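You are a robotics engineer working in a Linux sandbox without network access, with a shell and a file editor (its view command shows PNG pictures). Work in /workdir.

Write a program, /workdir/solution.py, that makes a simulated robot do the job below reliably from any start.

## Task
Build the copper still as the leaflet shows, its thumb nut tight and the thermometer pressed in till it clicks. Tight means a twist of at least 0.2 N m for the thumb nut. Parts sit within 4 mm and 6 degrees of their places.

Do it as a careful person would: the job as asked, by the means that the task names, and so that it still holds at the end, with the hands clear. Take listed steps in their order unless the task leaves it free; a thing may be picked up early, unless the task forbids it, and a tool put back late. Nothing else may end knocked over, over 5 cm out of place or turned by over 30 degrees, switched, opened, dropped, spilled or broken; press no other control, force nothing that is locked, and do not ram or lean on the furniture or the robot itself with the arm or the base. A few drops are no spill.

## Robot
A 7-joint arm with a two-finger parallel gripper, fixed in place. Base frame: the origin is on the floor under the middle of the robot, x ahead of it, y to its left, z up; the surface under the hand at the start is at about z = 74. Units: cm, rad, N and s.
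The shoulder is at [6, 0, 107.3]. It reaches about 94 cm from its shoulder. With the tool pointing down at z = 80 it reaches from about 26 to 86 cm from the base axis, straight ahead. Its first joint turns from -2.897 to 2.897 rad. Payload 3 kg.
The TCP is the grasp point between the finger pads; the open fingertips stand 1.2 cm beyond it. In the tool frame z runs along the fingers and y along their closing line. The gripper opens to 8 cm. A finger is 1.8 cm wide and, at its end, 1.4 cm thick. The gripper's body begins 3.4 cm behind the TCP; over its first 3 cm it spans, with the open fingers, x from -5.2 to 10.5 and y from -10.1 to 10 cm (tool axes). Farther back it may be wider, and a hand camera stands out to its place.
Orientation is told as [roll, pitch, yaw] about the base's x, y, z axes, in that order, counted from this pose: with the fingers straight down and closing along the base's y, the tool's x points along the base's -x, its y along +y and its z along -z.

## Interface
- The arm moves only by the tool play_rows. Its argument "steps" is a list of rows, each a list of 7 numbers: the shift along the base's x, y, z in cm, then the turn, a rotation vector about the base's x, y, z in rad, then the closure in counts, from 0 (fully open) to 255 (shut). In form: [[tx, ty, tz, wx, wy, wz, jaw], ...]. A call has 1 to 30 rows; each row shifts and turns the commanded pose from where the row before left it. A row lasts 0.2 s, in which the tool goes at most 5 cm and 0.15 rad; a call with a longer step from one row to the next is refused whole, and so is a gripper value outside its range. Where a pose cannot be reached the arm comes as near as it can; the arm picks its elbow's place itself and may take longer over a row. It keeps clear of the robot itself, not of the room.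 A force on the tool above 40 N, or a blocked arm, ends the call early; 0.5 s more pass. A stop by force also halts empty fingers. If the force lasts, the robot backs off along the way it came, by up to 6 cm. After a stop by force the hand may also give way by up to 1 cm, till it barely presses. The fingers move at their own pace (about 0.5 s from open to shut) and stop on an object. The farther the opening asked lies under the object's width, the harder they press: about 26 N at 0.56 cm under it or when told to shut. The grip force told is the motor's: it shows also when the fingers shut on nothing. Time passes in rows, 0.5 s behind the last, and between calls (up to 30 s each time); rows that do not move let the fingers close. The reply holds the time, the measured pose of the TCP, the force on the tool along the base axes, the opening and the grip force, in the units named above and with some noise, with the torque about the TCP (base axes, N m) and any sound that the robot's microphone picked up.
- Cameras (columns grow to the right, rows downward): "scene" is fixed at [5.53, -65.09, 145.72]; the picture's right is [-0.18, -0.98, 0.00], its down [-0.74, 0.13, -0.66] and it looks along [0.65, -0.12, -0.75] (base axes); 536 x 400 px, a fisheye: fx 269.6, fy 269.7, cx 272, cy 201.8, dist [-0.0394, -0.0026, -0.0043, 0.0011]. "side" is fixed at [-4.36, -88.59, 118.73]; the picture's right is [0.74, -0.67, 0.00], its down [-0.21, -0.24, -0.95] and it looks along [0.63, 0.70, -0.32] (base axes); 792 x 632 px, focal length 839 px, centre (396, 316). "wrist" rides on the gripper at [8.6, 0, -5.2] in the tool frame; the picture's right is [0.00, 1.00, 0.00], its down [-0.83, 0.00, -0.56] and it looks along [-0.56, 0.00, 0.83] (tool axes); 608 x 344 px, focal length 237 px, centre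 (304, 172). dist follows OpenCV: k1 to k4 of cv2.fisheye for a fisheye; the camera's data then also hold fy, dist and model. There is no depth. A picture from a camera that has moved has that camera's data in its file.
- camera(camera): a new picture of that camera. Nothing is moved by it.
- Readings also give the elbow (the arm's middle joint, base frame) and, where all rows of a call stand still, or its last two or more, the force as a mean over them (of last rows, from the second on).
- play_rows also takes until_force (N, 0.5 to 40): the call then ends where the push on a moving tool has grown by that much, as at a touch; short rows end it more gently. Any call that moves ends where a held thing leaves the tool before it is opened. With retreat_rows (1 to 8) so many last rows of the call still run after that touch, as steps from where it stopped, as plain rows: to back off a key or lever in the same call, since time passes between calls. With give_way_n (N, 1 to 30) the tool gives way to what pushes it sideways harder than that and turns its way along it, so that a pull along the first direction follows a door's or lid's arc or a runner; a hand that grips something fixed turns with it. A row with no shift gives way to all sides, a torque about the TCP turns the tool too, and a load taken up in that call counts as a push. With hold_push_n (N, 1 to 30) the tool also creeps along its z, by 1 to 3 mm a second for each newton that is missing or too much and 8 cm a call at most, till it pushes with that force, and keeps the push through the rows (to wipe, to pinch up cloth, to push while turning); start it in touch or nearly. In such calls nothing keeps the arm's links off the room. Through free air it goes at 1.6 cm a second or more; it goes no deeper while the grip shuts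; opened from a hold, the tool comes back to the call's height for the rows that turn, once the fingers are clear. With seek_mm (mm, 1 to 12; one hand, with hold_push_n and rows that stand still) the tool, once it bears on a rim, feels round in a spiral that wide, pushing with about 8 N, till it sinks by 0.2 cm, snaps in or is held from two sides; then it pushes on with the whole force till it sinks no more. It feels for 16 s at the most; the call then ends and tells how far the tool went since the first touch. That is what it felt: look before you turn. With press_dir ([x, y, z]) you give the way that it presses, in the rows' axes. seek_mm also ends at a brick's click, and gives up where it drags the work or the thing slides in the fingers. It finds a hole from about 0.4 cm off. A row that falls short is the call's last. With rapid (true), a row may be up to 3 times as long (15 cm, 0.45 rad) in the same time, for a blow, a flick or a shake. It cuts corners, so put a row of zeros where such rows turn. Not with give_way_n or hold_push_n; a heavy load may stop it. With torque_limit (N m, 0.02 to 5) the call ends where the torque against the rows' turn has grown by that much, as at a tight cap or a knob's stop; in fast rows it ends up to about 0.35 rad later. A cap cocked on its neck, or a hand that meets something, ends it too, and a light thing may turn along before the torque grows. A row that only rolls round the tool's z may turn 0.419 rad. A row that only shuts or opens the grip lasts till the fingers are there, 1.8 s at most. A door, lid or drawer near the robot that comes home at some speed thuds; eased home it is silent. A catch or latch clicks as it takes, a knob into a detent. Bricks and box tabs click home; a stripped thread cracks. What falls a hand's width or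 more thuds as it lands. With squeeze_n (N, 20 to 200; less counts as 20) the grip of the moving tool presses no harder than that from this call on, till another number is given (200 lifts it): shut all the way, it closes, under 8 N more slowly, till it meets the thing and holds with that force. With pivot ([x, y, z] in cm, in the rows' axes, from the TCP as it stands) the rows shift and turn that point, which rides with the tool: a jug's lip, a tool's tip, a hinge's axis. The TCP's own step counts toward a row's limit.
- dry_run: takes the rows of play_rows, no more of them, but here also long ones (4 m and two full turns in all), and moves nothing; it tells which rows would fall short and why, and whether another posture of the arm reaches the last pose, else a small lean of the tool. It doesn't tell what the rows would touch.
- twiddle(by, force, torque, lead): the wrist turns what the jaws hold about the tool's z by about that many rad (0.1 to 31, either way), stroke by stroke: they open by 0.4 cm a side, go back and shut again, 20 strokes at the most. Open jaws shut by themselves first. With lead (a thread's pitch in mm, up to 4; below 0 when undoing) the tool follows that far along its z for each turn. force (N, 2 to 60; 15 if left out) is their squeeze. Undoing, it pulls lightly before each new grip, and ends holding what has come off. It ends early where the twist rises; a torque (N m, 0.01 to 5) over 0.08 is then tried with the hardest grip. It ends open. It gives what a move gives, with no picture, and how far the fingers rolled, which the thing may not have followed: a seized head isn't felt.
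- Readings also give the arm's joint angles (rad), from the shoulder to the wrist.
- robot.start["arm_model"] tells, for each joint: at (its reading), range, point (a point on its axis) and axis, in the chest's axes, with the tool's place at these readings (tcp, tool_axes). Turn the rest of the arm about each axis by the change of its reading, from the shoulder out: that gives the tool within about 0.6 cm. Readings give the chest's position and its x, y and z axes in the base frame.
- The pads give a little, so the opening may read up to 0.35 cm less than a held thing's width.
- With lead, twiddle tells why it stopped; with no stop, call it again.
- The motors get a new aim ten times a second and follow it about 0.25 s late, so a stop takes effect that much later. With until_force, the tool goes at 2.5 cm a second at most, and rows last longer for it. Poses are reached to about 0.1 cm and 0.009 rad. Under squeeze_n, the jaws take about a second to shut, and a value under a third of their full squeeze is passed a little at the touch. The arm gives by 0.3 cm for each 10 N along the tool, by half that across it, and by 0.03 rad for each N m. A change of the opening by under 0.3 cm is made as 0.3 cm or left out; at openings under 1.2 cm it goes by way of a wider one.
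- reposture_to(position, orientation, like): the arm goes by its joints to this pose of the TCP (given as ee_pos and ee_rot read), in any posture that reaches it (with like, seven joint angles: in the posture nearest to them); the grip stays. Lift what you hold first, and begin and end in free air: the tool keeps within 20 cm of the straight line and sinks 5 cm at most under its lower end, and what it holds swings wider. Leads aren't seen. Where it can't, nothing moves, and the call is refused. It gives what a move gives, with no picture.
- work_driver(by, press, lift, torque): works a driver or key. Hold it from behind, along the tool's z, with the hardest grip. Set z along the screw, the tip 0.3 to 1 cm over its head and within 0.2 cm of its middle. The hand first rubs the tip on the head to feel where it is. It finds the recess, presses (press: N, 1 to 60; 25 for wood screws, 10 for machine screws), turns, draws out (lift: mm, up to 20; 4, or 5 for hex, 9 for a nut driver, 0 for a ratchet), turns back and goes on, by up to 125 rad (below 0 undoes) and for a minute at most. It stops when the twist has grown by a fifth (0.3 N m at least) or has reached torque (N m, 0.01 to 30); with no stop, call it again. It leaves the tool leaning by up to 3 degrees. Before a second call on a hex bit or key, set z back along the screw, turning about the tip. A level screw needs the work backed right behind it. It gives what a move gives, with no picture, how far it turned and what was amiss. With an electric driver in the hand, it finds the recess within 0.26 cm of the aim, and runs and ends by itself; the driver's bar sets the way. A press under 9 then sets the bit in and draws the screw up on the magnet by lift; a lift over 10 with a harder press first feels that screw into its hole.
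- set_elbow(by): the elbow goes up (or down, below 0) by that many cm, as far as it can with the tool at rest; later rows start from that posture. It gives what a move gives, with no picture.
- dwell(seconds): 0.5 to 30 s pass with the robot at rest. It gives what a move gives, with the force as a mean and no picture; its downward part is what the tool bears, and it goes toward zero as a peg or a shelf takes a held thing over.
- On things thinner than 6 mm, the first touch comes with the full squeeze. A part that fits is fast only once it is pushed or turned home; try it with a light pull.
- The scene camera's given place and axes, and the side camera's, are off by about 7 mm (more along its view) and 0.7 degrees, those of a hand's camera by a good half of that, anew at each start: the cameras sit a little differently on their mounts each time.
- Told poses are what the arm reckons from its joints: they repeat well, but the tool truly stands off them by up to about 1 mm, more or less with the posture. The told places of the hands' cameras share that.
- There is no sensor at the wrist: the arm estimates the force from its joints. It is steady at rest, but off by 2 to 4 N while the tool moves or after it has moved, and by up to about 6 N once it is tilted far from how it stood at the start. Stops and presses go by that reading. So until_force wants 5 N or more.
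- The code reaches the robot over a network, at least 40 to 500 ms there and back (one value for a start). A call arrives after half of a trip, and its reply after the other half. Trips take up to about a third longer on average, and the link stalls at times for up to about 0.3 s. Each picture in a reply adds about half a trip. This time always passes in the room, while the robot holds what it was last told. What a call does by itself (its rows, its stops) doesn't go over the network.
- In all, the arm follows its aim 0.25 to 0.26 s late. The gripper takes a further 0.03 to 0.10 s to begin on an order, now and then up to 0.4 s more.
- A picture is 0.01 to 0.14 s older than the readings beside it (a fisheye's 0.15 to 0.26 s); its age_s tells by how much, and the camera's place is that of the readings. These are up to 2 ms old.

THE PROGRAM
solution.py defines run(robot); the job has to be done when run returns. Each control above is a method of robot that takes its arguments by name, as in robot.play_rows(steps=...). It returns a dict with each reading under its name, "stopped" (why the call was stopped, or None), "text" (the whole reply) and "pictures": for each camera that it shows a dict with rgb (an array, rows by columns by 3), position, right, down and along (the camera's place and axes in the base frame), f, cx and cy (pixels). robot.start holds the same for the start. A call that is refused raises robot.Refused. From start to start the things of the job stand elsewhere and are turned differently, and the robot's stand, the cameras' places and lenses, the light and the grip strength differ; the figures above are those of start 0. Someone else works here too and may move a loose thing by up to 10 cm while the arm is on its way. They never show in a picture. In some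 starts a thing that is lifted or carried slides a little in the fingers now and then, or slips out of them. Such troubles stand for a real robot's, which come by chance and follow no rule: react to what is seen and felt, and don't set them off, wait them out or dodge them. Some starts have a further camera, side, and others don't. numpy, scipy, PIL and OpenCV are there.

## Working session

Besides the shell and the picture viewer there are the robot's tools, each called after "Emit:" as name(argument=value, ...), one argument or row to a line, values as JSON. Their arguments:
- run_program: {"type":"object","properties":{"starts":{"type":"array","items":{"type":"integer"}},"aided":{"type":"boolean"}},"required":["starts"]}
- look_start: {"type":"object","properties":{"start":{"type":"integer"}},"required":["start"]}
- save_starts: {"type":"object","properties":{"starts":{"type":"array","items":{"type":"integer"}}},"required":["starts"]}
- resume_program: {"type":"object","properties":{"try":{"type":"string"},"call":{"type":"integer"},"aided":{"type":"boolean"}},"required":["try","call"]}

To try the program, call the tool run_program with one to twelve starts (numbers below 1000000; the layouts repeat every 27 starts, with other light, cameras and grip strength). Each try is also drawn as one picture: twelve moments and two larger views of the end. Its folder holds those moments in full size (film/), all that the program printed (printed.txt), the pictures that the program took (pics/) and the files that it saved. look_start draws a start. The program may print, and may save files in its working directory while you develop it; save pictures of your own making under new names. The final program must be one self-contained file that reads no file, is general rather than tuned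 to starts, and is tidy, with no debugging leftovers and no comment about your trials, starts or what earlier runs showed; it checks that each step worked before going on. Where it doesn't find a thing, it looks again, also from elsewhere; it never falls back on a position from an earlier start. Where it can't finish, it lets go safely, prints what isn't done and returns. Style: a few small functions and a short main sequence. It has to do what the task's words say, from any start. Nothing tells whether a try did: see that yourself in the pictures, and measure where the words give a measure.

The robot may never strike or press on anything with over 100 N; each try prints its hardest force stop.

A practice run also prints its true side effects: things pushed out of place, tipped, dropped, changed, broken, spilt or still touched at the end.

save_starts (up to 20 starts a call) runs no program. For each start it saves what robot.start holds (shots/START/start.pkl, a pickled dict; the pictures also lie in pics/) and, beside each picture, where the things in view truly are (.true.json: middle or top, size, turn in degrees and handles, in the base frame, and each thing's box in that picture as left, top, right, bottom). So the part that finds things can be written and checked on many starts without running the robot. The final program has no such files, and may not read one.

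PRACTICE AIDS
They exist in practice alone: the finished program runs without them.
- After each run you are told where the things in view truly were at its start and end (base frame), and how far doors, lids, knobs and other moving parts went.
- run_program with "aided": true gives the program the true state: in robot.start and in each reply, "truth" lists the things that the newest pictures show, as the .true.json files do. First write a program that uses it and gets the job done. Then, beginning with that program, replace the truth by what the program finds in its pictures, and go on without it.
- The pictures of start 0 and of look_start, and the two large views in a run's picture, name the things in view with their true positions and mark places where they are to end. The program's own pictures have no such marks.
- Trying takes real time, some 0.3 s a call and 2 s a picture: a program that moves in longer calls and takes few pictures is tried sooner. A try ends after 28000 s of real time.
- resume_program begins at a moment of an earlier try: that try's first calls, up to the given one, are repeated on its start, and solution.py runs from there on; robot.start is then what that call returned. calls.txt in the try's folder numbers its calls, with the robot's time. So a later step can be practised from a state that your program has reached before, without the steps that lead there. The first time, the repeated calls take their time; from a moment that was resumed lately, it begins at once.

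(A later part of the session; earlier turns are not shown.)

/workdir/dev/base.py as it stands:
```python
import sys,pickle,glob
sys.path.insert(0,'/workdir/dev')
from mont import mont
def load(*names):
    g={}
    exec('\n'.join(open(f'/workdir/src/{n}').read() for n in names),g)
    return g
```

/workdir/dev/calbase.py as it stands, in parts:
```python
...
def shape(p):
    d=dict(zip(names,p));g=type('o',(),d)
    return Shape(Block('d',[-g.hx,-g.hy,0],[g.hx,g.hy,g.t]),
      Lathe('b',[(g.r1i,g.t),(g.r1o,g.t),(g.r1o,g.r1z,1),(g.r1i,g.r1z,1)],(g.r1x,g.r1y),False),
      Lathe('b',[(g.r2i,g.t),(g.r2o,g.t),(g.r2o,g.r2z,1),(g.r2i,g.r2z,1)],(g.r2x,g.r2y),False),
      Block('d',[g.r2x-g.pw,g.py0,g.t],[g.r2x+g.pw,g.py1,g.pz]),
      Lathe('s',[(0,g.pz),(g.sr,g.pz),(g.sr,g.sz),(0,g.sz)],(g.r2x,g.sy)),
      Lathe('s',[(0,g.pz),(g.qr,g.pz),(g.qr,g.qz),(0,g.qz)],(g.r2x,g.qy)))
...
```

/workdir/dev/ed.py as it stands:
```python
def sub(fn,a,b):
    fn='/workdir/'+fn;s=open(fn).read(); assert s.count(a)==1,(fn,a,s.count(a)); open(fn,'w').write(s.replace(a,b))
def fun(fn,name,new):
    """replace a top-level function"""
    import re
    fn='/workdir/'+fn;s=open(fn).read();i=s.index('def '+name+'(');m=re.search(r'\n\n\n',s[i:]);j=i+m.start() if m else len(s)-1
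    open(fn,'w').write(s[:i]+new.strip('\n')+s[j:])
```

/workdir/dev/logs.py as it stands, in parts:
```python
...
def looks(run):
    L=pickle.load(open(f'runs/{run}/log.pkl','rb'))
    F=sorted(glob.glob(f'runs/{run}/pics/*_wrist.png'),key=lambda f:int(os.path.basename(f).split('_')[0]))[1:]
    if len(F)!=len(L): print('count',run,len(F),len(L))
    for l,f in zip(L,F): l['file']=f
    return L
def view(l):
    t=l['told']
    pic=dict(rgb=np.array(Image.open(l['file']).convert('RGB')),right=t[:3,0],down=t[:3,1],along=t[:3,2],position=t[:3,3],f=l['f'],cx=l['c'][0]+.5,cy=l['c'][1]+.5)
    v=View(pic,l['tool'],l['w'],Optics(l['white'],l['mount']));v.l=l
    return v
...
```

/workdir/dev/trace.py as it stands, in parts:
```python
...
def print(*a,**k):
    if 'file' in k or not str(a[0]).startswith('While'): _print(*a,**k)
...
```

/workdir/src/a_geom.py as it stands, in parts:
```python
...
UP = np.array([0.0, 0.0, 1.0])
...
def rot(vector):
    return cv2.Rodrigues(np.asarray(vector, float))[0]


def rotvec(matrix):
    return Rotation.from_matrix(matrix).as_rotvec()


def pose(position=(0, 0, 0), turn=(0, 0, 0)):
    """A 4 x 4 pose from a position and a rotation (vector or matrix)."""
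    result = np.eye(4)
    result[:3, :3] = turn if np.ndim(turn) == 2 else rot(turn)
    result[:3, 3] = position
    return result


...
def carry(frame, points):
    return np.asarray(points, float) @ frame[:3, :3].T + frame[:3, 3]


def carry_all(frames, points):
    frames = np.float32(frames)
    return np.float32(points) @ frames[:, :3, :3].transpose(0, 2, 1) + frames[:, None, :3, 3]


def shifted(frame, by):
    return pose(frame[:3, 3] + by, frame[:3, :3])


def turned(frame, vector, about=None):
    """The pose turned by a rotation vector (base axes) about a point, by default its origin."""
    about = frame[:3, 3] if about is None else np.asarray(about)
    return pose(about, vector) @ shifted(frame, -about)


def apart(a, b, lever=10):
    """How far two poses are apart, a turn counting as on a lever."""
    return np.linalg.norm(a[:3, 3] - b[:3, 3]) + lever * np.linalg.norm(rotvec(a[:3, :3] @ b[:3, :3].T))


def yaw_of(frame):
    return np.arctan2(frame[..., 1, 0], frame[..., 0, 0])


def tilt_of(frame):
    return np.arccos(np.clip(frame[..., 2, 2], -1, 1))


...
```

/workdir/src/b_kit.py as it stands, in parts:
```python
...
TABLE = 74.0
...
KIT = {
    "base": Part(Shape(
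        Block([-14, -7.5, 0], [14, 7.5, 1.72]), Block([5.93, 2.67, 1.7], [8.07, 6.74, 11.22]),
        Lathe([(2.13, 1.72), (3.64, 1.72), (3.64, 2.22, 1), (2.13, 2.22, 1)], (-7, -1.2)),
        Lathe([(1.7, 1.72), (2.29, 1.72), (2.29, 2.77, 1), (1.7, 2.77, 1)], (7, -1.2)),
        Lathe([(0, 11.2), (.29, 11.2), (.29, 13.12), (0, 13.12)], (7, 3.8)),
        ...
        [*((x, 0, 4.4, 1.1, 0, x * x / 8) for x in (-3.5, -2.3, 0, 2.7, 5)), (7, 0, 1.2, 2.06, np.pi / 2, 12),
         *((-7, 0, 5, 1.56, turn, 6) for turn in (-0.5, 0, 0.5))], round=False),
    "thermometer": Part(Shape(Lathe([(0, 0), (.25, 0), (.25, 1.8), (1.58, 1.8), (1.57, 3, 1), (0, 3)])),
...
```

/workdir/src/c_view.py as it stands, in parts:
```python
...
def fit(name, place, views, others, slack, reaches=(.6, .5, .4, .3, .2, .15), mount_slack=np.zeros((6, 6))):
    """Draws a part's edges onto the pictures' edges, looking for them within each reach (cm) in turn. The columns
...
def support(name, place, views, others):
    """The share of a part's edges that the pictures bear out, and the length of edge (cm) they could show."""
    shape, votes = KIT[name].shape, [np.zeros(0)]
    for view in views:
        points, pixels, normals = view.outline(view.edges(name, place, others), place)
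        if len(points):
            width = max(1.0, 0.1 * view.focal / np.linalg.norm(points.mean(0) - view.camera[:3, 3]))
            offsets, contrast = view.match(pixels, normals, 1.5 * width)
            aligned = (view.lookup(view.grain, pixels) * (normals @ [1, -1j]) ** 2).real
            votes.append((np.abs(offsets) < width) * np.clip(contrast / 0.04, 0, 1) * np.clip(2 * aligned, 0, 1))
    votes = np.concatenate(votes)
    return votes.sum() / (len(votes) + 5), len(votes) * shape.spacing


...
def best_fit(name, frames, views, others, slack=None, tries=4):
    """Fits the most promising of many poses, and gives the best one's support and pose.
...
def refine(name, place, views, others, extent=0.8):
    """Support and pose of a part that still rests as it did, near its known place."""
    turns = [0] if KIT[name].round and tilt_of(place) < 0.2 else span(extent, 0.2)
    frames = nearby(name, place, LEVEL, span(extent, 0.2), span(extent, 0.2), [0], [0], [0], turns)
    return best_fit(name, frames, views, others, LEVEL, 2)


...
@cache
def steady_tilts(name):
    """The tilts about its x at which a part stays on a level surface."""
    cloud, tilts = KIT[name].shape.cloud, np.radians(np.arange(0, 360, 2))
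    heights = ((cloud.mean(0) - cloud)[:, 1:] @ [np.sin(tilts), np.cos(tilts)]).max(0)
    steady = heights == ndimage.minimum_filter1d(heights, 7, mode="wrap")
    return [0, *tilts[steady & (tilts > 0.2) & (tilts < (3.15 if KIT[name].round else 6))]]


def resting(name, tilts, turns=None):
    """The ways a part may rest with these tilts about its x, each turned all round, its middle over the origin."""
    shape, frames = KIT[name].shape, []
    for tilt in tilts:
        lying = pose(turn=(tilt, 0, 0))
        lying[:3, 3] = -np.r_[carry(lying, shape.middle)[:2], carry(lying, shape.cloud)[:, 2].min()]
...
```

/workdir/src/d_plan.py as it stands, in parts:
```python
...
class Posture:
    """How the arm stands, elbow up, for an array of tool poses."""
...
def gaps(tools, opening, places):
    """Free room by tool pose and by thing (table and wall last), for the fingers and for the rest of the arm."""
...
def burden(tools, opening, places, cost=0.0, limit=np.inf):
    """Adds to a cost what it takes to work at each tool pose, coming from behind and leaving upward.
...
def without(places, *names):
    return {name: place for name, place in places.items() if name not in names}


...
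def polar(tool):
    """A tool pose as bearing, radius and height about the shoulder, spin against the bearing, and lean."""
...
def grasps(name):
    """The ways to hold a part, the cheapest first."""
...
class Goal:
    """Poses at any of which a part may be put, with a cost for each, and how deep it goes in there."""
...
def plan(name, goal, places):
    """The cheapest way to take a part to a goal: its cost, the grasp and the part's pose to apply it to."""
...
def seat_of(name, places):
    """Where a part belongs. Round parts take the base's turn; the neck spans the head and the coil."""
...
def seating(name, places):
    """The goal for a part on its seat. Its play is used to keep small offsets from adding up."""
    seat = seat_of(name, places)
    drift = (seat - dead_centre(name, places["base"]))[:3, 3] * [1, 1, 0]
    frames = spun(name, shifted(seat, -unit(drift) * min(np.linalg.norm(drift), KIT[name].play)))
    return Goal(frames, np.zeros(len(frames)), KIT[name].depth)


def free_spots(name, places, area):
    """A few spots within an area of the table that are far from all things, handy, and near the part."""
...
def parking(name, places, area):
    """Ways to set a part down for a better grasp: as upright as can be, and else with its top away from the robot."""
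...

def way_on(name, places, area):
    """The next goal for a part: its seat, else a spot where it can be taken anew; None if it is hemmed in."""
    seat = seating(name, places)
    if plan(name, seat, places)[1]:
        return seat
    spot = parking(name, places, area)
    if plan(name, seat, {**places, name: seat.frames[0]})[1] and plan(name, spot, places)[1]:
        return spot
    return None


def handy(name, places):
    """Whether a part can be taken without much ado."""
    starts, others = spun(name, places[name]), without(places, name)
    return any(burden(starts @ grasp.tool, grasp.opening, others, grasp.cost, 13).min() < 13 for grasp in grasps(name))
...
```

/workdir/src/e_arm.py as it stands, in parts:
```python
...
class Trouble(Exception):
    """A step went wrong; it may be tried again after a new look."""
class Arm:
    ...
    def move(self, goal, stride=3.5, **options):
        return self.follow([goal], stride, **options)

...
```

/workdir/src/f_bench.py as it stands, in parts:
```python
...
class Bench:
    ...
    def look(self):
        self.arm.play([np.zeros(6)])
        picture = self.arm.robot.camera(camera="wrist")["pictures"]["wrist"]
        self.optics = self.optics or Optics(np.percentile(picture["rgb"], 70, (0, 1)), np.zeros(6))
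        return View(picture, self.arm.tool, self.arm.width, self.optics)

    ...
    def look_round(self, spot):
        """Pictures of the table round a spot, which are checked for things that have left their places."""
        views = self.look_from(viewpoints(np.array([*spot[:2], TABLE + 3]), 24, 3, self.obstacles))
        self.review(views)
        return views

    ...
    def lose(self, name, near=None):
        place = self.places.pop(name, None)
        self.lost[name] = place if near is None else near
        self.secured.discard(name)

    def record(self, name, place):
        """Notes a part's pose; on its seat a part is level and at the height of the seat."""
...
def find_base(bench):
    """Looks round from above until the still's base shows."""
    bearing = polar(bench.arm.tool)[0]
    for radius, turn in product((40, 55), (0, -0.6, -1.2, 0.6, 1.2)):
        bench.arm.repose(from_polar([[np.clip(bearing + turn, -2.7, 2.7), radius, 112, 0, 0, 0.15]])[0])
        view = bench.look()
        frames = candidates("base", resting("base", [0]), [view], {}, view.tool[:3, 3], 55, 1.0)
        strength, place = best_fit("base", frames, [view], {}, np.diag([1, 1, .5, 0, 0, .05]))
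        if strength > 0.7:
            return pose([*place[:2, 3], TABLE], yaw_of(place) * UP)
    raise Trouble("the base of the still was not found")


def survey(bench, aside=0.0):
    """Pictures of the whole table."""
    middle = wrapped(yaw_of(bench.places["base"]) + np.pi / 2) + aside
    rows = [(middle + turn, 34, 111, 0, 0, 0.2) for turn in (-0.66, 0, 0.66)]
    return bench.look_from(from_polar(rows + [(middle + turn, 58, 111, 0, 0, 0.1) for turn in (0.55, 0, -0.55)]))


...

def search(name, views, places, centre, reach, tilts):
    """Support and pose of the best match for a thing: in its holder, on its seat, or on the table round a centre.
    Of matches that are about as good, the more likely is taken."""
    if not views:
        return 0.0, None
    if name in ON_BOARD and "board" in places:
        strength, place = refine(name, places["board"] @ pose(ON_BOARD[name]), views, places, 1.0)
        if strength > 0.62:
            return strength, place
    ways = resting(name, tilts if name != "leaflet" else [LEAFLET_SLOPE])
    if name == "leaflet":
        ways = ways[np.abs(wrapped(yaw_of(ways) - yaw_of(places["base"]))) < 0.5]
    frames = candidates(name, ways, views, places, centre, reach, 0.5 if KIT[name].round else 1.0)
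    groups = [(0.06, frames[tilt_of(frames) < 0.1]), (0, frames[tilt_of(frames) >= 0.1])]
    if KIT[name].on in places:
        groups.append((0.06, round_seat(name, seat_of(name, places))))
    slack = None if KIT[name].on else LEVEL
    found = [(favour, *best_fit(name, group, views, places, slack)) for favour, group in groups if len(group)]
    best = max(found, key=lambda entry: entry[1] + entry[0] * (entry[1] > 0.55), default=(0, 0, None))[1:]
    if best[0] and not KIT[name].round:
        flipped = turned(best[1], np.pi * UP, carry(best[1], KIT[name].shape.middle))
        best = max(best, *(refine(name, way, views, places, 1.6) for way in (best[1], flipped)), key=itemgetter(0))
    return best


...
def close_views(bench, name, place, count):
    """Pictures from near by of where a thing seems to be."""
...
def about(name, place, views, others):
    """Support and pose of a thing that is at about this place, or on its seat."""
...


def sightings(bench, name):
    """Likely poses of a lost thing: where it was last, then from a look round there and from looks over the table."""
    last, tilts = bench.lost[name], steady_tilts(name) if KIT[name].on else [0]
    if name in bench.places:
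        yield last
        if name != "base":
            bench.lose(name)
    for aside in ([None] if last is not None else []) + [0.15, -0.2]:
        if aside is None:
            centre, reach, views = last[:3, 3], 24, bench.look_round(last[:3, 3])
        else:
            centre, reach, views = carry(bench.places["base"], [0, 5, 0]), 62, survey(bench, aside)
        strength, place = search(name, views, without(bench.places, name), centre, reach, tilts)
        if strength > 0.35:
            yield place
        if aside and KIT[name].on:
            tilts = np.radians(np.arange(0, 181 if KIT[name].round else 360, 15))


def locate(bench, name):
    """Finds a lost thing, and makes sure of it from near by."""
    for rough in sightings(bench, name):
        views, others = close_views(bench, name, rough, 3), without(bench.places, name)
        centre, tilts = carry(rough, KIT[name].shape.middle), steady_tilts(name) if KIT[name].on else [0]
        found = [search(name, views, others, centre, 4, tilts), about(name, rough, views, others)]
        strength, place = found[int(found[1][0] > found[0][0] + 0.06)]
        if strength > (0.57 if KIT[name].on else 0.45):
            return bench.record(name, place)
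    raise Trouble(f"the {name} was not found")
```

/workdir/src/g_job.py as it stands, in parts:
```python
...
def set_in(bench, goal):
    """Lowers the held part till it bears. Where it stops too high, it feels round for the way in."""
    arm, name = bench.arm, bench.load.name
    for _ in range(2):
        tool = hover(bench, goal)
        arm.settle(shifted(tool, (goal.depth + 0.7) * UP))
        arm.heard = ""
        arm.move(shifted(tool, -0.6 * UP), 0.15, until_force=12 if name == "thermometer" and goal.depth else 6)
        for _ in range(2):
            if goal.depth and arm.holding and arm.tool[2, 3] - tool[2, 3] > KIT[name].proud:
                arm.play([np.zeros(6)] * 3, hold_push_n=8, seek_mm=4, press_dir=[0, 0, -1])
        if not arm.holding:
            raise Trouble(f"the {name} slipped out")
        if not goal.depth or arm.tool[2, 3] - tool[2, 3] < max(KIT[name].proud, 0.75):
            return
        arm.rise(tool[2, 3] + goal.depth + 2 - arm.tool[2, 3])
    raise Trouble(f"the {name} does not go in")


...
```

```bash
cd /workdir && export OMP_NUM_THREADS=1 OPENBLAS_NUM_THREADS=1 && cat > /tmp/t.py <<'E'
import sys;sys.path.insert(0,'/workdir/dev')
from logs import *
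L=looks('024_start117')
area=Delaunay([p[:2,3] for p in [l for l in L if l['by'][0]=='line_up'][0]['places'].values()])
P=dict([l for l in L if l['by'][0]=='line_up' and l['call']>730][0]['places']);n='neck'
print([(np.round(g.tool[:3,3],1).tolist(),np.round(np.degrees(np.arcsin(g.tool[1,2])))) for g in grasps(n) if g.width>2 and g.tool[0,1]>0])
g=parking(n,P,area);up=tilt_of(g.frames)<0.1;U=Goal(g.frames[up],g.costs[up]);S=seating(n,P)
print([s for s in free_spots(n,P,area)])
spot=next(free_spots(n,P,area))[0]
t0=time.time()
for F in resting(n,np.radians([94,-94]),12):
    Q={**P,n:pose(spot)@F};out=[]
    for G in (S,U):
        c,gr,_=plan(n,G,Q);out.append('%.0f %s'%(c,gr and gr.width))
    print(np.degrees(rotvec(rot(-yaw_of(F)*UP)@F[:3,:3]))[0].round(),np.degrees(yaw_of(F)).round(),out)
print(time.time()-t0)
E
python /tmp/t.py
```

```text
[([7.0, 0.0, 1.5], np.float64(-40.0)), ([7.0, 0.0, 1.5], np.float64(40.0)), ([7.0, 0.0, 1.5], np.float64(-48.0)), ([7.0, 0.0, 1.5], np.float64(48.0)), ([7.0, 0.3, 1.9], np.float64(-40.0)), ([7.0, -0.3, 1.9], np.float64(40.0)), ([7.0, 0.0, 1.4], np.float64(-56.0)), ([7.0, 0.0, 1.4], np.float64(56.0)), ([7.0, 0.4, 1.8], np.float64(-48.0)), ([7.0, -0.4, 1.8], np.float64(48.0)), ([7.0, 0.6, 2.3], np.float64(-40.0)), ([7.0, -0.6, 2.3], np.float64(40.0)), ([7.0, 0.4, 1.7], np.float64(-56.0)), ([7.0, -0.4, 1.7], np.float64(56.0)), ([7.0, 0.7, 2.1], np.float64(-48.0)), ([7.0, -0.7, 2.1], np.float64(48.0)), ([7.0, 0.8, 2.0], np.float64(-56.0)), ([7.0, -0.8, 2.0], np.float64(56.0))]
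[(array([ 36.61, -30.78,  74.  ]), np.float64(0.7665874211298218)), (array([ 42.61, -24.78,  74.  ]), np.float64(1.2050886558145182)), (array([ 34.61, -22.78,  74.  ]), np.float64(1.9687145730436497))]
94.0 0.0 ['24 1.1', 'inf None']
94.0 30.0 ['24 1.1', 'inf None']
94.0 60.0 ['24 1.1', 'inf None']
94.0 90.0 ['24 1.1', 'inf None']
94.0 120.0 ['24 1.1', 'inf None']
94.0 150.0 ['24 1.1', 'inf None']
94.0 180.0 ['24 1.1', 'inf None']
94.0 -150.0 ['24 1.1', 'inf None']
94.0 -120.0 ['24 1.1', 'inf None']
94.0 -90.0 ['24 1.1', 'inf None']
94.0 -60.0 ['24 1.1', 'inf None']
94.0 -30.0 ['24 1.1', 'inf None']
-94.0 0.0 ['inf None', 'inf None']
-94.0 30.0 ['inf None', 'inf None']
-94.0 60.0 ['inf None', 'inf None']
-94.0 90.0 ['inf None', 'inf None']
-94.0 120.0 ['inf None', 'inf None']
-94.0 150.0 ['inf None', 'inf None']
-94.0 180.0 ['inf None', 'inf None']
-94.0 -150.0 ['inf None', 'inf None']
-94.0 -120.0 ['inf None', 'inf None']
-94.0 -90.0 ['inf None', 'inf None']
-94.0 -60.0 ['inf None', 'inf None']
-94.0 -30.0 ['inf None', 'inf None']
89.02406144142151
```

```bash
cd /workdir && export OMP_NUM_THREADS=1 OPENBLAS_NUM_THREADS=1 && cat > /tmp/t.py <<'E'
import sys;sys.path.insert(0,'/workdir/dev')
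from logs import *
for run,c0 in (('024_start117',730),('024_start132',720)):
  L=looks(run)
  P=dict([l for l in L if l['by'][0]=='line_up' and l['call']>c0][0]['places']);n='neck'
  S=seating(n,P);o=without(P,n);print(run,P['base'][:3,3],np.degrees(yaw_of(P['base'])),np.degrees(rotvec(rot(-yaw_of(P[n])*UP)@P[n][:3,:3])),np.degrees(yaw_of(P[n])))
  for g in grasps(n):
    if g.width>2 and g.tool[2,3]>1.9 or abs(g.tool[1,2])>0.9 and g.tool[0,3]==0:
        T=S.frames@g.tool;p=Posture(T);G=gaps(T,g.opening,o)
        lie=[gaps((pose([45,-30,74])@resting(n,[a],1))@g.tool,g.opening,{})[0,-1] for a in np.radians([94,-94])]
        print(g.tool[:3,3],g.tool[:3,2],g.tool[2,0].round(1),'seat %.0f'%burden(T,g.opening,o)[0],p.reachable[0],p.joints[0,4:],'%.0f'%p.stretch[0],G[0].min(0),'+',lie[0],'-',lie[1])
E
python /tmp/t.py; grep -n -E "grasp neck|SEEK|down" runs/024_start132/trace.txt | tail -7 | cut -c1-200
```

```text
024_start117 [51.51  4.95 74.  ] -89.99293832716701 [-94.  -0.   0.] 174.61141683119882
[ 0.   -0.6   4.36] [0.   1.   0.07] 0.0 seat inf False [ 0.17 -1.79  1.59] 28 [4.   2.16] + [ -3.67 -28.46] - [0.27 4.  ]
[0.   0.6  4.36] [ 0.   -1.    0.07] 0.0 seat 12 True [0.1  2.68 1.66] 66 [4.   2.12] + [0.23 4.  ] - [ -3.64 -27.23]
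[ 7.   -0.64  2.26] [ 0.    0.64 -0.77] -0.6 seat 3 True [-0.31 -0.18  0.18] 24 [0.45 3.9 ] + [ -2.81 -25.15] - [ 0.22 -1.21]
[7.   0.64 2.26] [-0.   -0.64 -0.77] -0.6 seat 4 True [-0.02  1.69 -3.17] 54 [0.44 3.83] + [0.19 0.  ] - [ -2.78 -27.66]
[7.   0.64 2.26] [-0.   -0.64 -0.77] 0.6 seat 3 True [-0.02  1.69 -0.03] 54 [0.44 3.83] + [ 0.19 -4.59] - [ -2.78 -27.66]
[ 7.   -0.64  2.26] [ 0.    0.64 -0.77] 0.6 seat 4 True [-0.31 -0.18 -2.96] 24 [0.45 3.9 ] + [ -2.81 -25.15] - [ 0.22 -4.55]
[ 7.   -0.74  2.14] [ 0.    0.74 -0.67] -0.7 seat inf False [-0.16 -0.44  0.06] 22 [0.44 3.76] + [ -3.11 -25.79] - [0.29 1.08]
[7.   0.74 2.14] [-0.   -0.74 -0.67] -0.7 seat 5 True [-0.02  1.84 -3.17] 56 [0.43 3.68] + [0.25 1.05] - [ -3.07 -28.65]
[7.   0.74 2.14] [-0.   -0.74 -0.67] 0.7 seat 4 True [-0.02  1.84 -0.03] 56 [0.43 3.68] + [ 0.25 -3.05] - [ -3.07 -28.65]
[ 7.   -0.74  2.14] [ 0.    0.74 -0.67] 0.7 seat inf False [-0.16 -0.44 -3.08] 22 [0.44 3.76] + [ -3.11 -25.79] - [ 0.29 -3.02]
[ 7.   -0.83  1.98] [ 0.    0.83 -0.56] -0.8 seat inf False [-0.11 -0.72  0.02] 22 [0.43 3.62] + [ -3.32 -26.27] - [0.36 2.13]
[7.   0.83 1.98] [-0.   -0.83 -0.56] -0.8 seat 6 True [-0.03  1.99 -3.17] 59 [0.43 3.54] + [0.33 2.1 ] - [ -3.29 -29.22]
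[7.   0.83 1.98] [-0.   -0.83 -0.56] 0.8 seat 5 True [-0.03  1.99 -0.03] 59 [0.43 3.54] + [ 0.33 -1.43] - [ -3.29 -29.22]
[ 7.   -0.83  1.98] [ 0.    0.83 -0.56] 0.8 seat inf False [-0.11 -0.72 -3.12] 22 [0.43 3.62] + [ -3.32 -26.27] - [ 0.36 -1.4 ]
024_start132 [61.43  4.95 74.  ] -90.01565923156917 [-95.48  -0.38  -0.42] -120.18427176505578
[ 0.   -0.6   4.36] [0.   1.   0.07] 0.0 seat inf False [ 0.12 -1.57  1.56] 37 [4.   2.19] + [ -3.67 -28.46] - [0.27 4.  ]
[0.   0.6  4.36] [ 0.   -1.    0.07] 0.0 seat inf False [0.16 3.03 1.74] 76 [4.   2.12] + [0.23 4.  ] - [ -3.64 -27.23]
[ 7.   -0.64  2.26] [ 0.    0.64 -0.77] -0.6 seat 3 True [-0.24 -0.16  0.14] 34 [0.51 3.91] + [ -2.81 -25.15] - [ 0.22 -1.21]
[7.   0.64 2.26] [-0.   -0.64 -0.77] -0.6 seat 4 True [-0.02  1.85 -3.17] 63 [0.49 3.82] + [0.19 0.  ] - [ -2.78 -27.66]
[7.   0.64 2.26] [-0.   -0.64 -0.77] 0.6 seat 3 True [-0.02  1.85 -0.03] 63 [0.49 3.82] + [ 0.19 -4.59] - [ -2.78 -27.66]
[ 7.   -0.64  2.26] [ 0.    0.64 -0.77] 0.6 seat 3 True [-0.24 -0.16 -3.  ] 34 [0.51 3.91] + [ -2.81 -25.15] - [ 0.22 -4.55]
[ 7.   -0.74  2.14] [ 0.    0.74 -0.67] -0.7 seat 3 True [-0.13 -0.39  0.06] 32 [0.5  3.77] + [ -3.11 -25.79] - [0.29 1.08]
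[7.   0.74 2.14] [-0.   -0.74 -0.67] -0.7 seat 4 True [-0.02  2.03 -3.17] 66 [0.49 3.67] + [0.25 1.05] - [ -3.07 -28.65]
[7.   0.74 2.14] [-0.   -0.74 -0.67] 0.7 seat 3 True [-0.02  2.03 -0.03] 66 [0.49 3.67] + [ 0.25 -3.05] - [ -3.07 -28.65]
[ 7.   -0.74  2.14] [ 0.    0.74 -0.67] 0.7 seat 4 True [-0.13 -0.39 -3.09] 32 [0.5  3.77] + [ -3.11 -25.79] - [ 0.29 -3.02]
[ 7.   -0.83  1.98] [ 0.    0.83 -0.56] -0.8 seat inf False [-0.1  -0.64  0.03] 32 [0.49 3.64] + [ -3.32 -26.27] - [0.36 2.13]
[7.   0.83 1.98] [-0.   -0.83 -0.56] -0.8 seat 6 True [-0.03  2.23 -3.18] 68 [0.49 3.52] + [0.33 2.1 ] - [ -3.29 -29.22]
[7.   0.83 1.98] [-0.   -0.83 -0.56] 0.8 seat 5 True [-0.03  2.23 -0.03] 68 [0.49 3.52] + [ 0.33 -1.43] - [ -3.29 -29.22]
[ 7.   -0.83  1.98] [ 0.    0.83 -0.56] 0.8 seat inf False [-0.1  -0.64 -3.11] 32 [0.49 3.64] + [ -3.32 -26.27] - [ 0.36 -1.4 ]
144: 641 1199s  76c grasp neck [0.  0.  4.4] lean 0 [-0.63 59.93 78.4   0.17  0.    0.  ] dq [ 0.18  0.01 -0.18 -0.    0.14  0.01 -0.09]
161: 686 1297s  97c grasp neck [ 0.   -0.6   4.36] lean 94 [-0.4  50.57 75.47 -0.25 -0.    0.  ] dq [ 0.61  0.07 -0.55 -0.02  0.5   0.06 -0.36]
165: 703 1321s  97c   down True [ 0.06 -0.04 -0.02] [-1.3, -0.9, 2.2]
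170: 729 1369s 105c grasp neck [ 7.   -0.74  2.14] lean 48 [-0.67 53.1  75.89  0.14 -0.01  0.83] dq [ 0.17  0.02 -0.25  0.    0.16 -0.   -0.1 ]
174: 748 1397s 105c   down True [ 0.01 -0.03  0.37] [-1.9, 0.2, 1.5]
175: 749 1397s 105c SEEK neck [-0.05 -0.04 -0.01]  the held thing left the tool; the commanded pose is  
202: 835 1563s 118c   down True [ 0.02 -0.03  0.45] [1.0, -0.1, 3.2]
```

```bash
cd /workdir && cat > /tmp/e.py <<'E'
import sys;sys.path.insert(0,'/workdir/dev')
from ed import *
sub('src/f_bench.py','''        strength, place = best_fit("base", frames, [view], {}, np.diag([1, 1, .5, 0, 0, .05]))
        if strength > 0.7:
            return pose([*place[:2, 3], TABLE], yaw_of(place) * UP)
''','''        rough = best_fit("base", frames, [view], {}, slack)[1]
        for flip in (0, np.pi) if rough is not None else ():
            place = fit("base", turned(rough, flip * UP), [view], {}, slack, np.geomspace(1.5, 0.15, 12))
            if support("base", place, [view], {})[0] > 0.72:
                return pose([*place[:2, 3], TABLE], yaw_of(place) * UP)
''')
sub('src/f_bench.py','''    bearing = polar(bench.arm.tool)[0]
    for radius''','''    bearing, slack = polar(bench.arm.tool)[0], np.diag([1, 1, .5, 0, 0, .05])
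    for radius''')
sub('src/b_kit.py','for turn in (-0.5, 0, 0.5))], round=False),','for turn in (-0.5, 0, 0.5))], round=False, proud=0.7),')
fun('src/c_view.py','steady_tilts','''
def steady_tilts(name):
    """The tilts about its x at which a part stays on a level surface."""
    cloud, tilts = KIT[name].shape.cloud, np.radians(np.arange(0, 360, 2))
    heights = ((cloud.mean(0) - cloud)[:, 1:] @ [np.sin(tilts), np.cos(tilts)]).max(0)
    steady = heights == ndimage.minimum_filter1d(heights, 7, mode="wrap")
    telling = (tilts > 0.2) & (tilts < 3.15) if KIT[name].round else np.abs(np.sin(tilts)) > 0.3
    return [0, *tilts[steady & telling]] if KIT[name].on else [0]


def all_tilts(name):
    return np.radians(np.arange(0, 181 if KIT[name].round else 360, 15)) if KIT[name].on else [0]
''')
fun('src/d_plan.py','way_on','''
def way_on(name, places, area):
    """The next goal for a part: its seat, else a place where it can be taken anew; None if it is hemmed in.
    A lying neck can be stood up only high above the table, so it may first rest on its seat end for end."""
    seat = seating(name, places)
    if plan(name, seat, places)[1]:
        return seat
    if not plan(name, seat, {**places, name: seat.frames[0]})[1]:
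        return None
    goals = [parking(name, places, area)]
    if name == "neck" and tilt_of(places[name]) > 0.5:
        goals.insert(0, Goal(seat.frames @ pose(turn=np.pi * UP), seat.costs, seat.depth))
    return next((goal for goal in goals if plan(name, goal, places)[1]), None)
''')
sub('src/f_bench.py','def search(name, views, places, centre, reach, tilts):','def search(name, views, places, centre, reach, tilts, mistaken=()):')
sub('src/f_bench.py','''    groups = [(0.06, frames''','''    for place in mistaken:
        frames = frames[np.linalg.norm((frames - place)[:, :2] @ [*KIT[name].shape.middle, 1], axis=1) > 2.5]
    groups = [(0.06, frames''')
fun('src/f_bench.py','sightings','''
def sightings(bench, name):
    """Likely poses of a lost thing: where it was last, then from a look round there and from looks over the table."""
    last, mistaken = bench.lost[name], []
    if name in bench.places:
        yield last
        if name != "base":
            bench.lose(name)
    elif last is not None and KIT[name].on in bench.places:
        if apart(last, seat_of(name, bench.places), 0) < KIT[name].depth + 3:
            yield seat_of(name, bench.places)
    for aside in ([None] if last is not None else []) + [0.15, -0.2]:
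        if aside is None:
            centre, reach, views = last[:3, 3], 24, bench.look_round(last[:3, 3])
        else:
            centre, reach, views = carry(bench.places["base"], [0, 5, 0]), 62, survey(bench, aside)
        for tilts in (steady_tilts(name), all_tilts(name)):
            strength, place = search(name, views, without(bench.places, name), centre, reach, tilts, mistaken)
            if strength > 0.35:
                yield place
                mistaken.append(place)
''')
fun('src/f_bench.py','locate','''
def locate(bench, name):
    """Finds a lost thing, and makes sure of it from near by."""
    for rough in sightings(bench, name):
        views, others = close_views(bench, name, rough, 3), without(bench.places, name)
        centre, guess = carry(rough, KIT[name].shape.middle), about(name, rough, views, others)
        for tilts in (steady_tilts(name), all_tilts(name)):
            found = search(name, views, others, centre, 4, tilts)
            strength, place = guess if guess[0] > found[0] + 0.06 else found
            if strength > (0.57 if KIT[name].on else 0.45):
                return bench.record(name, place)
    raise Trouble(f"the {name} was not found")
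''')
sub('src/g_job.py','''        view = bench.look()
        strength, place = refine(name, bench.places[name], [view], without(bench.places, name))
        if strength < 0.45:
''','''        view, others = bench.look(), without(bench.places, name)
        strength, place = refine(name, bench.places[name], [view], others)
        if 0.3 < strength < 0.82:
            strength, place = best_fit(name, place[None], [view], others)
        if strength < 0.45:
''')
sub('src/g_job.py','''        arm.move(shifted(tool, -0.6 * UP), 0.15, until_force=12 if name == "thermometer" and goal.depth else 6)
''','''        if not goal.depth:
            arm.move(shifted(tool, -4 * UP), 0.15, until_force=6)
        elif arm.move(shifted(tool, -1.3 * UP), 0.15, until_force=12 if name == "thermometer" else 6):
            raise Trouble(f"the {name} did not meet its seat")
''')
E
python /tmp/e.py; sed -n '/^def best_fit/,/^def nearby/p' src/c_view.py | head -24; grep -n "SABOTAGE" -r dev/*.py | head; cat dev/mk.py
```

```text
def best_fit(name, frames, views, others, slack=None, tries=4):
    """Fits the most promising of many poses, and gives the best one's support and pose.
    Unless a slack is given, a pose keeps its height and tilt where changing them gains nothing."""
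    shape, best, enough = KIT[name].shape, (0.0, None), 0.1
    scores = in_blocks(lambda block: edge_scores(shape, block, views), frames, 9000)
    order = np.argsort(-scores)[:3000]
    frames, scores = frames[order], scores[order]
    marks = carry_all(frames, shape.middle + np.array([[0, 0, 0], [0, 0, 2], [3, 0, 0]])[:3 - KIT[name].round])
    while tries and scores.max(initial=0) > enough:
        index, score = scores.argmax(), scores.max()
        scores[np.abs(marks - marks[index]).max((1, 2)) < max(0.45, 0.12 * shape.radius)] = 0
        if slack is None and overlaps(name, frames[index], others):
            continue
        tries -= 1
        for freedom in [slack] if slack is not None else [LEVEL, FREE]:
            place = fit(name, frames[index], views, others, freedom)
            strength = support(name, place, views, others)[0] - 0.04 * (freedom is FREE)
            if strength > best[0]:
                best, enough = (strength, place), 0.9 * score if strength > 0.72 else enough
    return best


def nearby(name, place, slack, *ranges):
dev/trace.py:12:            if SABOTAGE: kw=SABOTAGE(s,name,kw)
dev/trace.py:20:SABOTAGE=None
import sys,glob
def mk(extra=()):
    files=sorted(glob.glob('/workdir/src/*.py'))+[f'/workdir/dev/{e}.py' for e in extra]
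    open('/workdir/solution.py','w').write(''.join(open(f).read() for f in files))
if __name__=='__main__': mk(sys.argv[1:])
```

```bash
cd /workdir && cat > /tmp/e.py <<'E'
import sys;sys.path.insert(0,'/workdir/dev')
from ed import *
sub('src/g_job.py','''        strength, place = refine(name, bench.places[name], [view], others)
        if 0.3 < strength < 0.82:
            strength, place = best_fit(name, place[None], [view], others)
''','''        strength, place = found = refine(name, bench.places[name], [view], others)
        if 0.3 < strength < 0.82:
            strength, place = max(found, best_fit(name, place[None], [view], others), key=itemgetter(0))
''')
sub('src/f_bench.py','''        frames = frames[np.linalg.norm((frames - place)[:, :2] @ [*KIT[name].shape.middle, 1], axis=1) > 2.5]
''','''        middle = KIT[name].shape.middle
        frames = frames[np.linalg.norm(carry_all(frames, [middle])[:, 0] - carry(place, middle), axis=1) > 2.5]
''')
E
python /tmp/e.py; export OMP_NUM_THREADS=1 OPENBLAS_NUM_THREADS=1; cat > /tmp/t.py <<'E'
import sys;sys.path.insert(0,'/workdir/dev')
from logs import *
import resource
print({n:np.degrees(steady_tilts(n)).round().tolist() for n in KIT})
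L=looks('024_start114')
V=[view(l) for l in L if l['call']>736]
print([(v.l['call'],v.l['by'][1]) for v in V][:14])
def err(p,v): t=v.l['truth'].get('neck'); return t and (carry(p,KIT['neck'].shape.middle)-t['centre'],np.degrees(tilt_of(p)).round())
for vs,c,r in ((V[:3],[55,-9,74],24),(V[6:12],[62,-5,74],62)):
  M=[]
  for tl in (steady_tilts('neck'),all_tilts('neck')):
    t0=time.process_time();s,p=search('neck',vs,without(vs[0].l['places'],'neck'),np.array(c),r,tl,M)
    print('%.2f'%s,p is not None and (p[:3,3],err(p,vs[0])),time.process_time()-t0,resource.getrusage(0).ru_maxrss/1e3)
    if s>.35: M.append(p)
E
python /tmp/t.py
```

```text
{'base': [0.0], 'board': [0.0], 'leaflet': [0.0], 'burner': [0.0, 90.0, 140.0], 'stove': [0.0, 90.0, 180.0], 'pot': [0.0, 66.0, 118.0, 180.0], 'seal': [0.0, 180.0], 'column': [0.0, 86.0, 180.0], 'basket': [0.0, 90.0, 114.0, 180.0], 'head': [0.0, 56.0, 118.0, 180.0], 'bottle': [0.0, 90.0, 180.0], 'bracket': [0.0, 90.0], 'nut': [0.0, 90.0, 180.0], 'jacket': [0.0, 88.0, 180.0], 'coil': [0.0, 90.0, 180.0], 'neck': [0.0, 94.0, 266.0], 'thermometer': [0.0, 54.0, 92.0, 180.0]}
[(740, 'sightings'), (743, 'sightings'), (747, 'sightings'), (750, 'locate'), (753, 'locate'), (756, 'locate'), (761, 'sightings'), (764, 'sightings'), (767, 'sightings'), (770, 'sightings'), (773, 'sightings'), (776, 'sightings'), (779, 'locate'), (782, 'locate')]
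0.61 (array([33.5 ,  9.78, 74.  ]), (array([-27.5 ,  19.38,   0.4 ]), np.float64(0.0))) 4.454502059 451.36
0.77 (array([37.18,  7.17, 79.4 ]), (array([-23.82,  16.77,   0.4 ]), np.float64(180.0))) 5.68553987 496.896
0.37 (array([ 61.97, -12.23,  76.86]), (array([ 0.07, -0.09,  0.37]), np.float64(94.0))) 4.893531947 496.896
0.50 (array([ 73.56, -36.94,  75.51]), (array([  9.95, -27.31,  -0.09]), np.float64(75.0))) 6.190906577 496.896
```

```bash
cd /workdir && export OMP_NUM_THREADS=1 OPENBLAS_NUM_THREADS=1; cat > /tmp/t.py <<'E'
import sys;sys.path.insert(0,'/workdir/dev')
from logs import *
import resource
L=looks('024_start114')
V=[view(l) for l in L if 736<l['call']<748];o=without(V[0].l['places'],'neck')
for tl in (steady_tilts('neck'),all_tilts('neck')):
    s,p=search('neck',V,o,np.array([55,-9,74]),24,tl);print(s,support('neck',p,V,o),resource.getrusage(0).ru_maxrss/1e3)
# visible lengths of true parts at inspect time, in radii
from collections import defaultdict
D=defaultdict(list)
for run in ('024_start122','024_start127','024_start133'):
    L=looks(run)
    for i,l in enumerate(L):
        if l['by'][0]=='let_go' and i+3<len(L):
            vs=[view(x) for x in L[i:i+3]];new=[n for n in l['places'] if n not in L[i-1]['places']]
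            for n in new: D[n].append(support(n,l['places'][n],vs,without(l['places'],n))[1]/KIT[n].shape.radius)
print({n:np.round(v).tolist() for n,v in D.items()})
E
python /tmp/t.py
```

```text
0.6142507079583694 (np.float64(0.6142507079583694), 2.75) 142.84
0.6142507079583694 (np.float64(0.6142507079583694), 2.75) 187.604
{'burner': [25.0, 24.0, 25.0], 'stove': [38.0, 38.0, 39.0], 'pot': [23.0, 23.0, 23.0], 'seal': [30.0, 30.0, 30.0], 'column': [29.0, 29.0, 29.0], 'basket': [16.0, 17.0, 16.0], 'head': [17.0, 17.0, 17.0], 'bottle': [14.0, 14.0, 14.0], 'bracket': [28.0, 28.0, 28.0], 'nut': [27.0, 27.0, 27.0], 'jacket': [22.0, 22.0, 21.0], 'coil': [15.0, 15.0, 16.0], 'neck': [18.0, 17.0, 18.0]}
```

```bash
cd /workdir && cat > /tmp/e.py <<'E'
import sys;sys.path.insert(0,'/workdir/dev')
from ed import *
sub('src/c_view.py','''    return votes.sum() / (len(votes) + 5), len(votes) * shape.spacing''','''    return votes.sum() / (max(len(votes), 2 * shape.radius / shape.spacing) + 5), len(votes) * shape.spacing''')
sub('src/c_view.py','''    """The share of a part's edges that the pictures bear out, and the length of edge (cm) they could show."""''','''    """The share of a part's edges that the pictures bear out, and the length of edge (cm) they could show.
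    A few edges of a part that would be mostly hidden count for little."""''')
E
python /tmp/e.py; export OMP_NUM_THREADS=1 OPENBLAS_NUM_THREADS=1; cat > /tmp/t.py <<'E'
import sys;sys.path.insert(0,'/workdir/dev')
from logs import *
L=looks('024_start114')
V=[view(l) for l in L if 736<l['call']<748];o=without(V[0].l['places'],'neck')
for tl in (steady_tilts('neck'),all_tilts('neck')):
    s,p=search('neck',V,o,np.array([55,-9,74]),24,tl);print(s,p[:3,3],support('neck',p,V,o))
from collections import defaultdict
D=defaultdict(list)
for run in ('024_start122','024_start127','024_start133','024_start132','022_start17'):
    for l in looks(run):
        if l['by'][0]=='has_slid':
            n=l['load'][0];v=view(l);D[n].append(support(n,v.tool@l['load'][1],[v],l['places'])[1]/KIT[n].shape.radius)
print({n:np.round(min(v),1).tolist() for n,v in D.items()})
E
python /tmp/t.py; python dev/mk.py truth trace; python -m pyflakes solution.py 2>/dev/null | head
```

```text
0.3821554932256881 [ 61.59 -12.17  76.89] (np.float64(0.3821554932256881), 165.5)
0.32653225377262635 [33.91  9.23 74.  ] (np.float64(0.32653225377262635), 9.75)
{'burner': 6.6, 'stove': 11.2, 'pot': 7.1, 'seal': 8.2, 'column': 9.5, 'basket': 7.8, 'head': 5.2, 'bottle': 4.5, 'bracket': 7.3, 'nut': 8.9, 'jacket': 8.4, 'coil': 9.2, 'neck': 2.5, 'thermometer': 6.4}
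```

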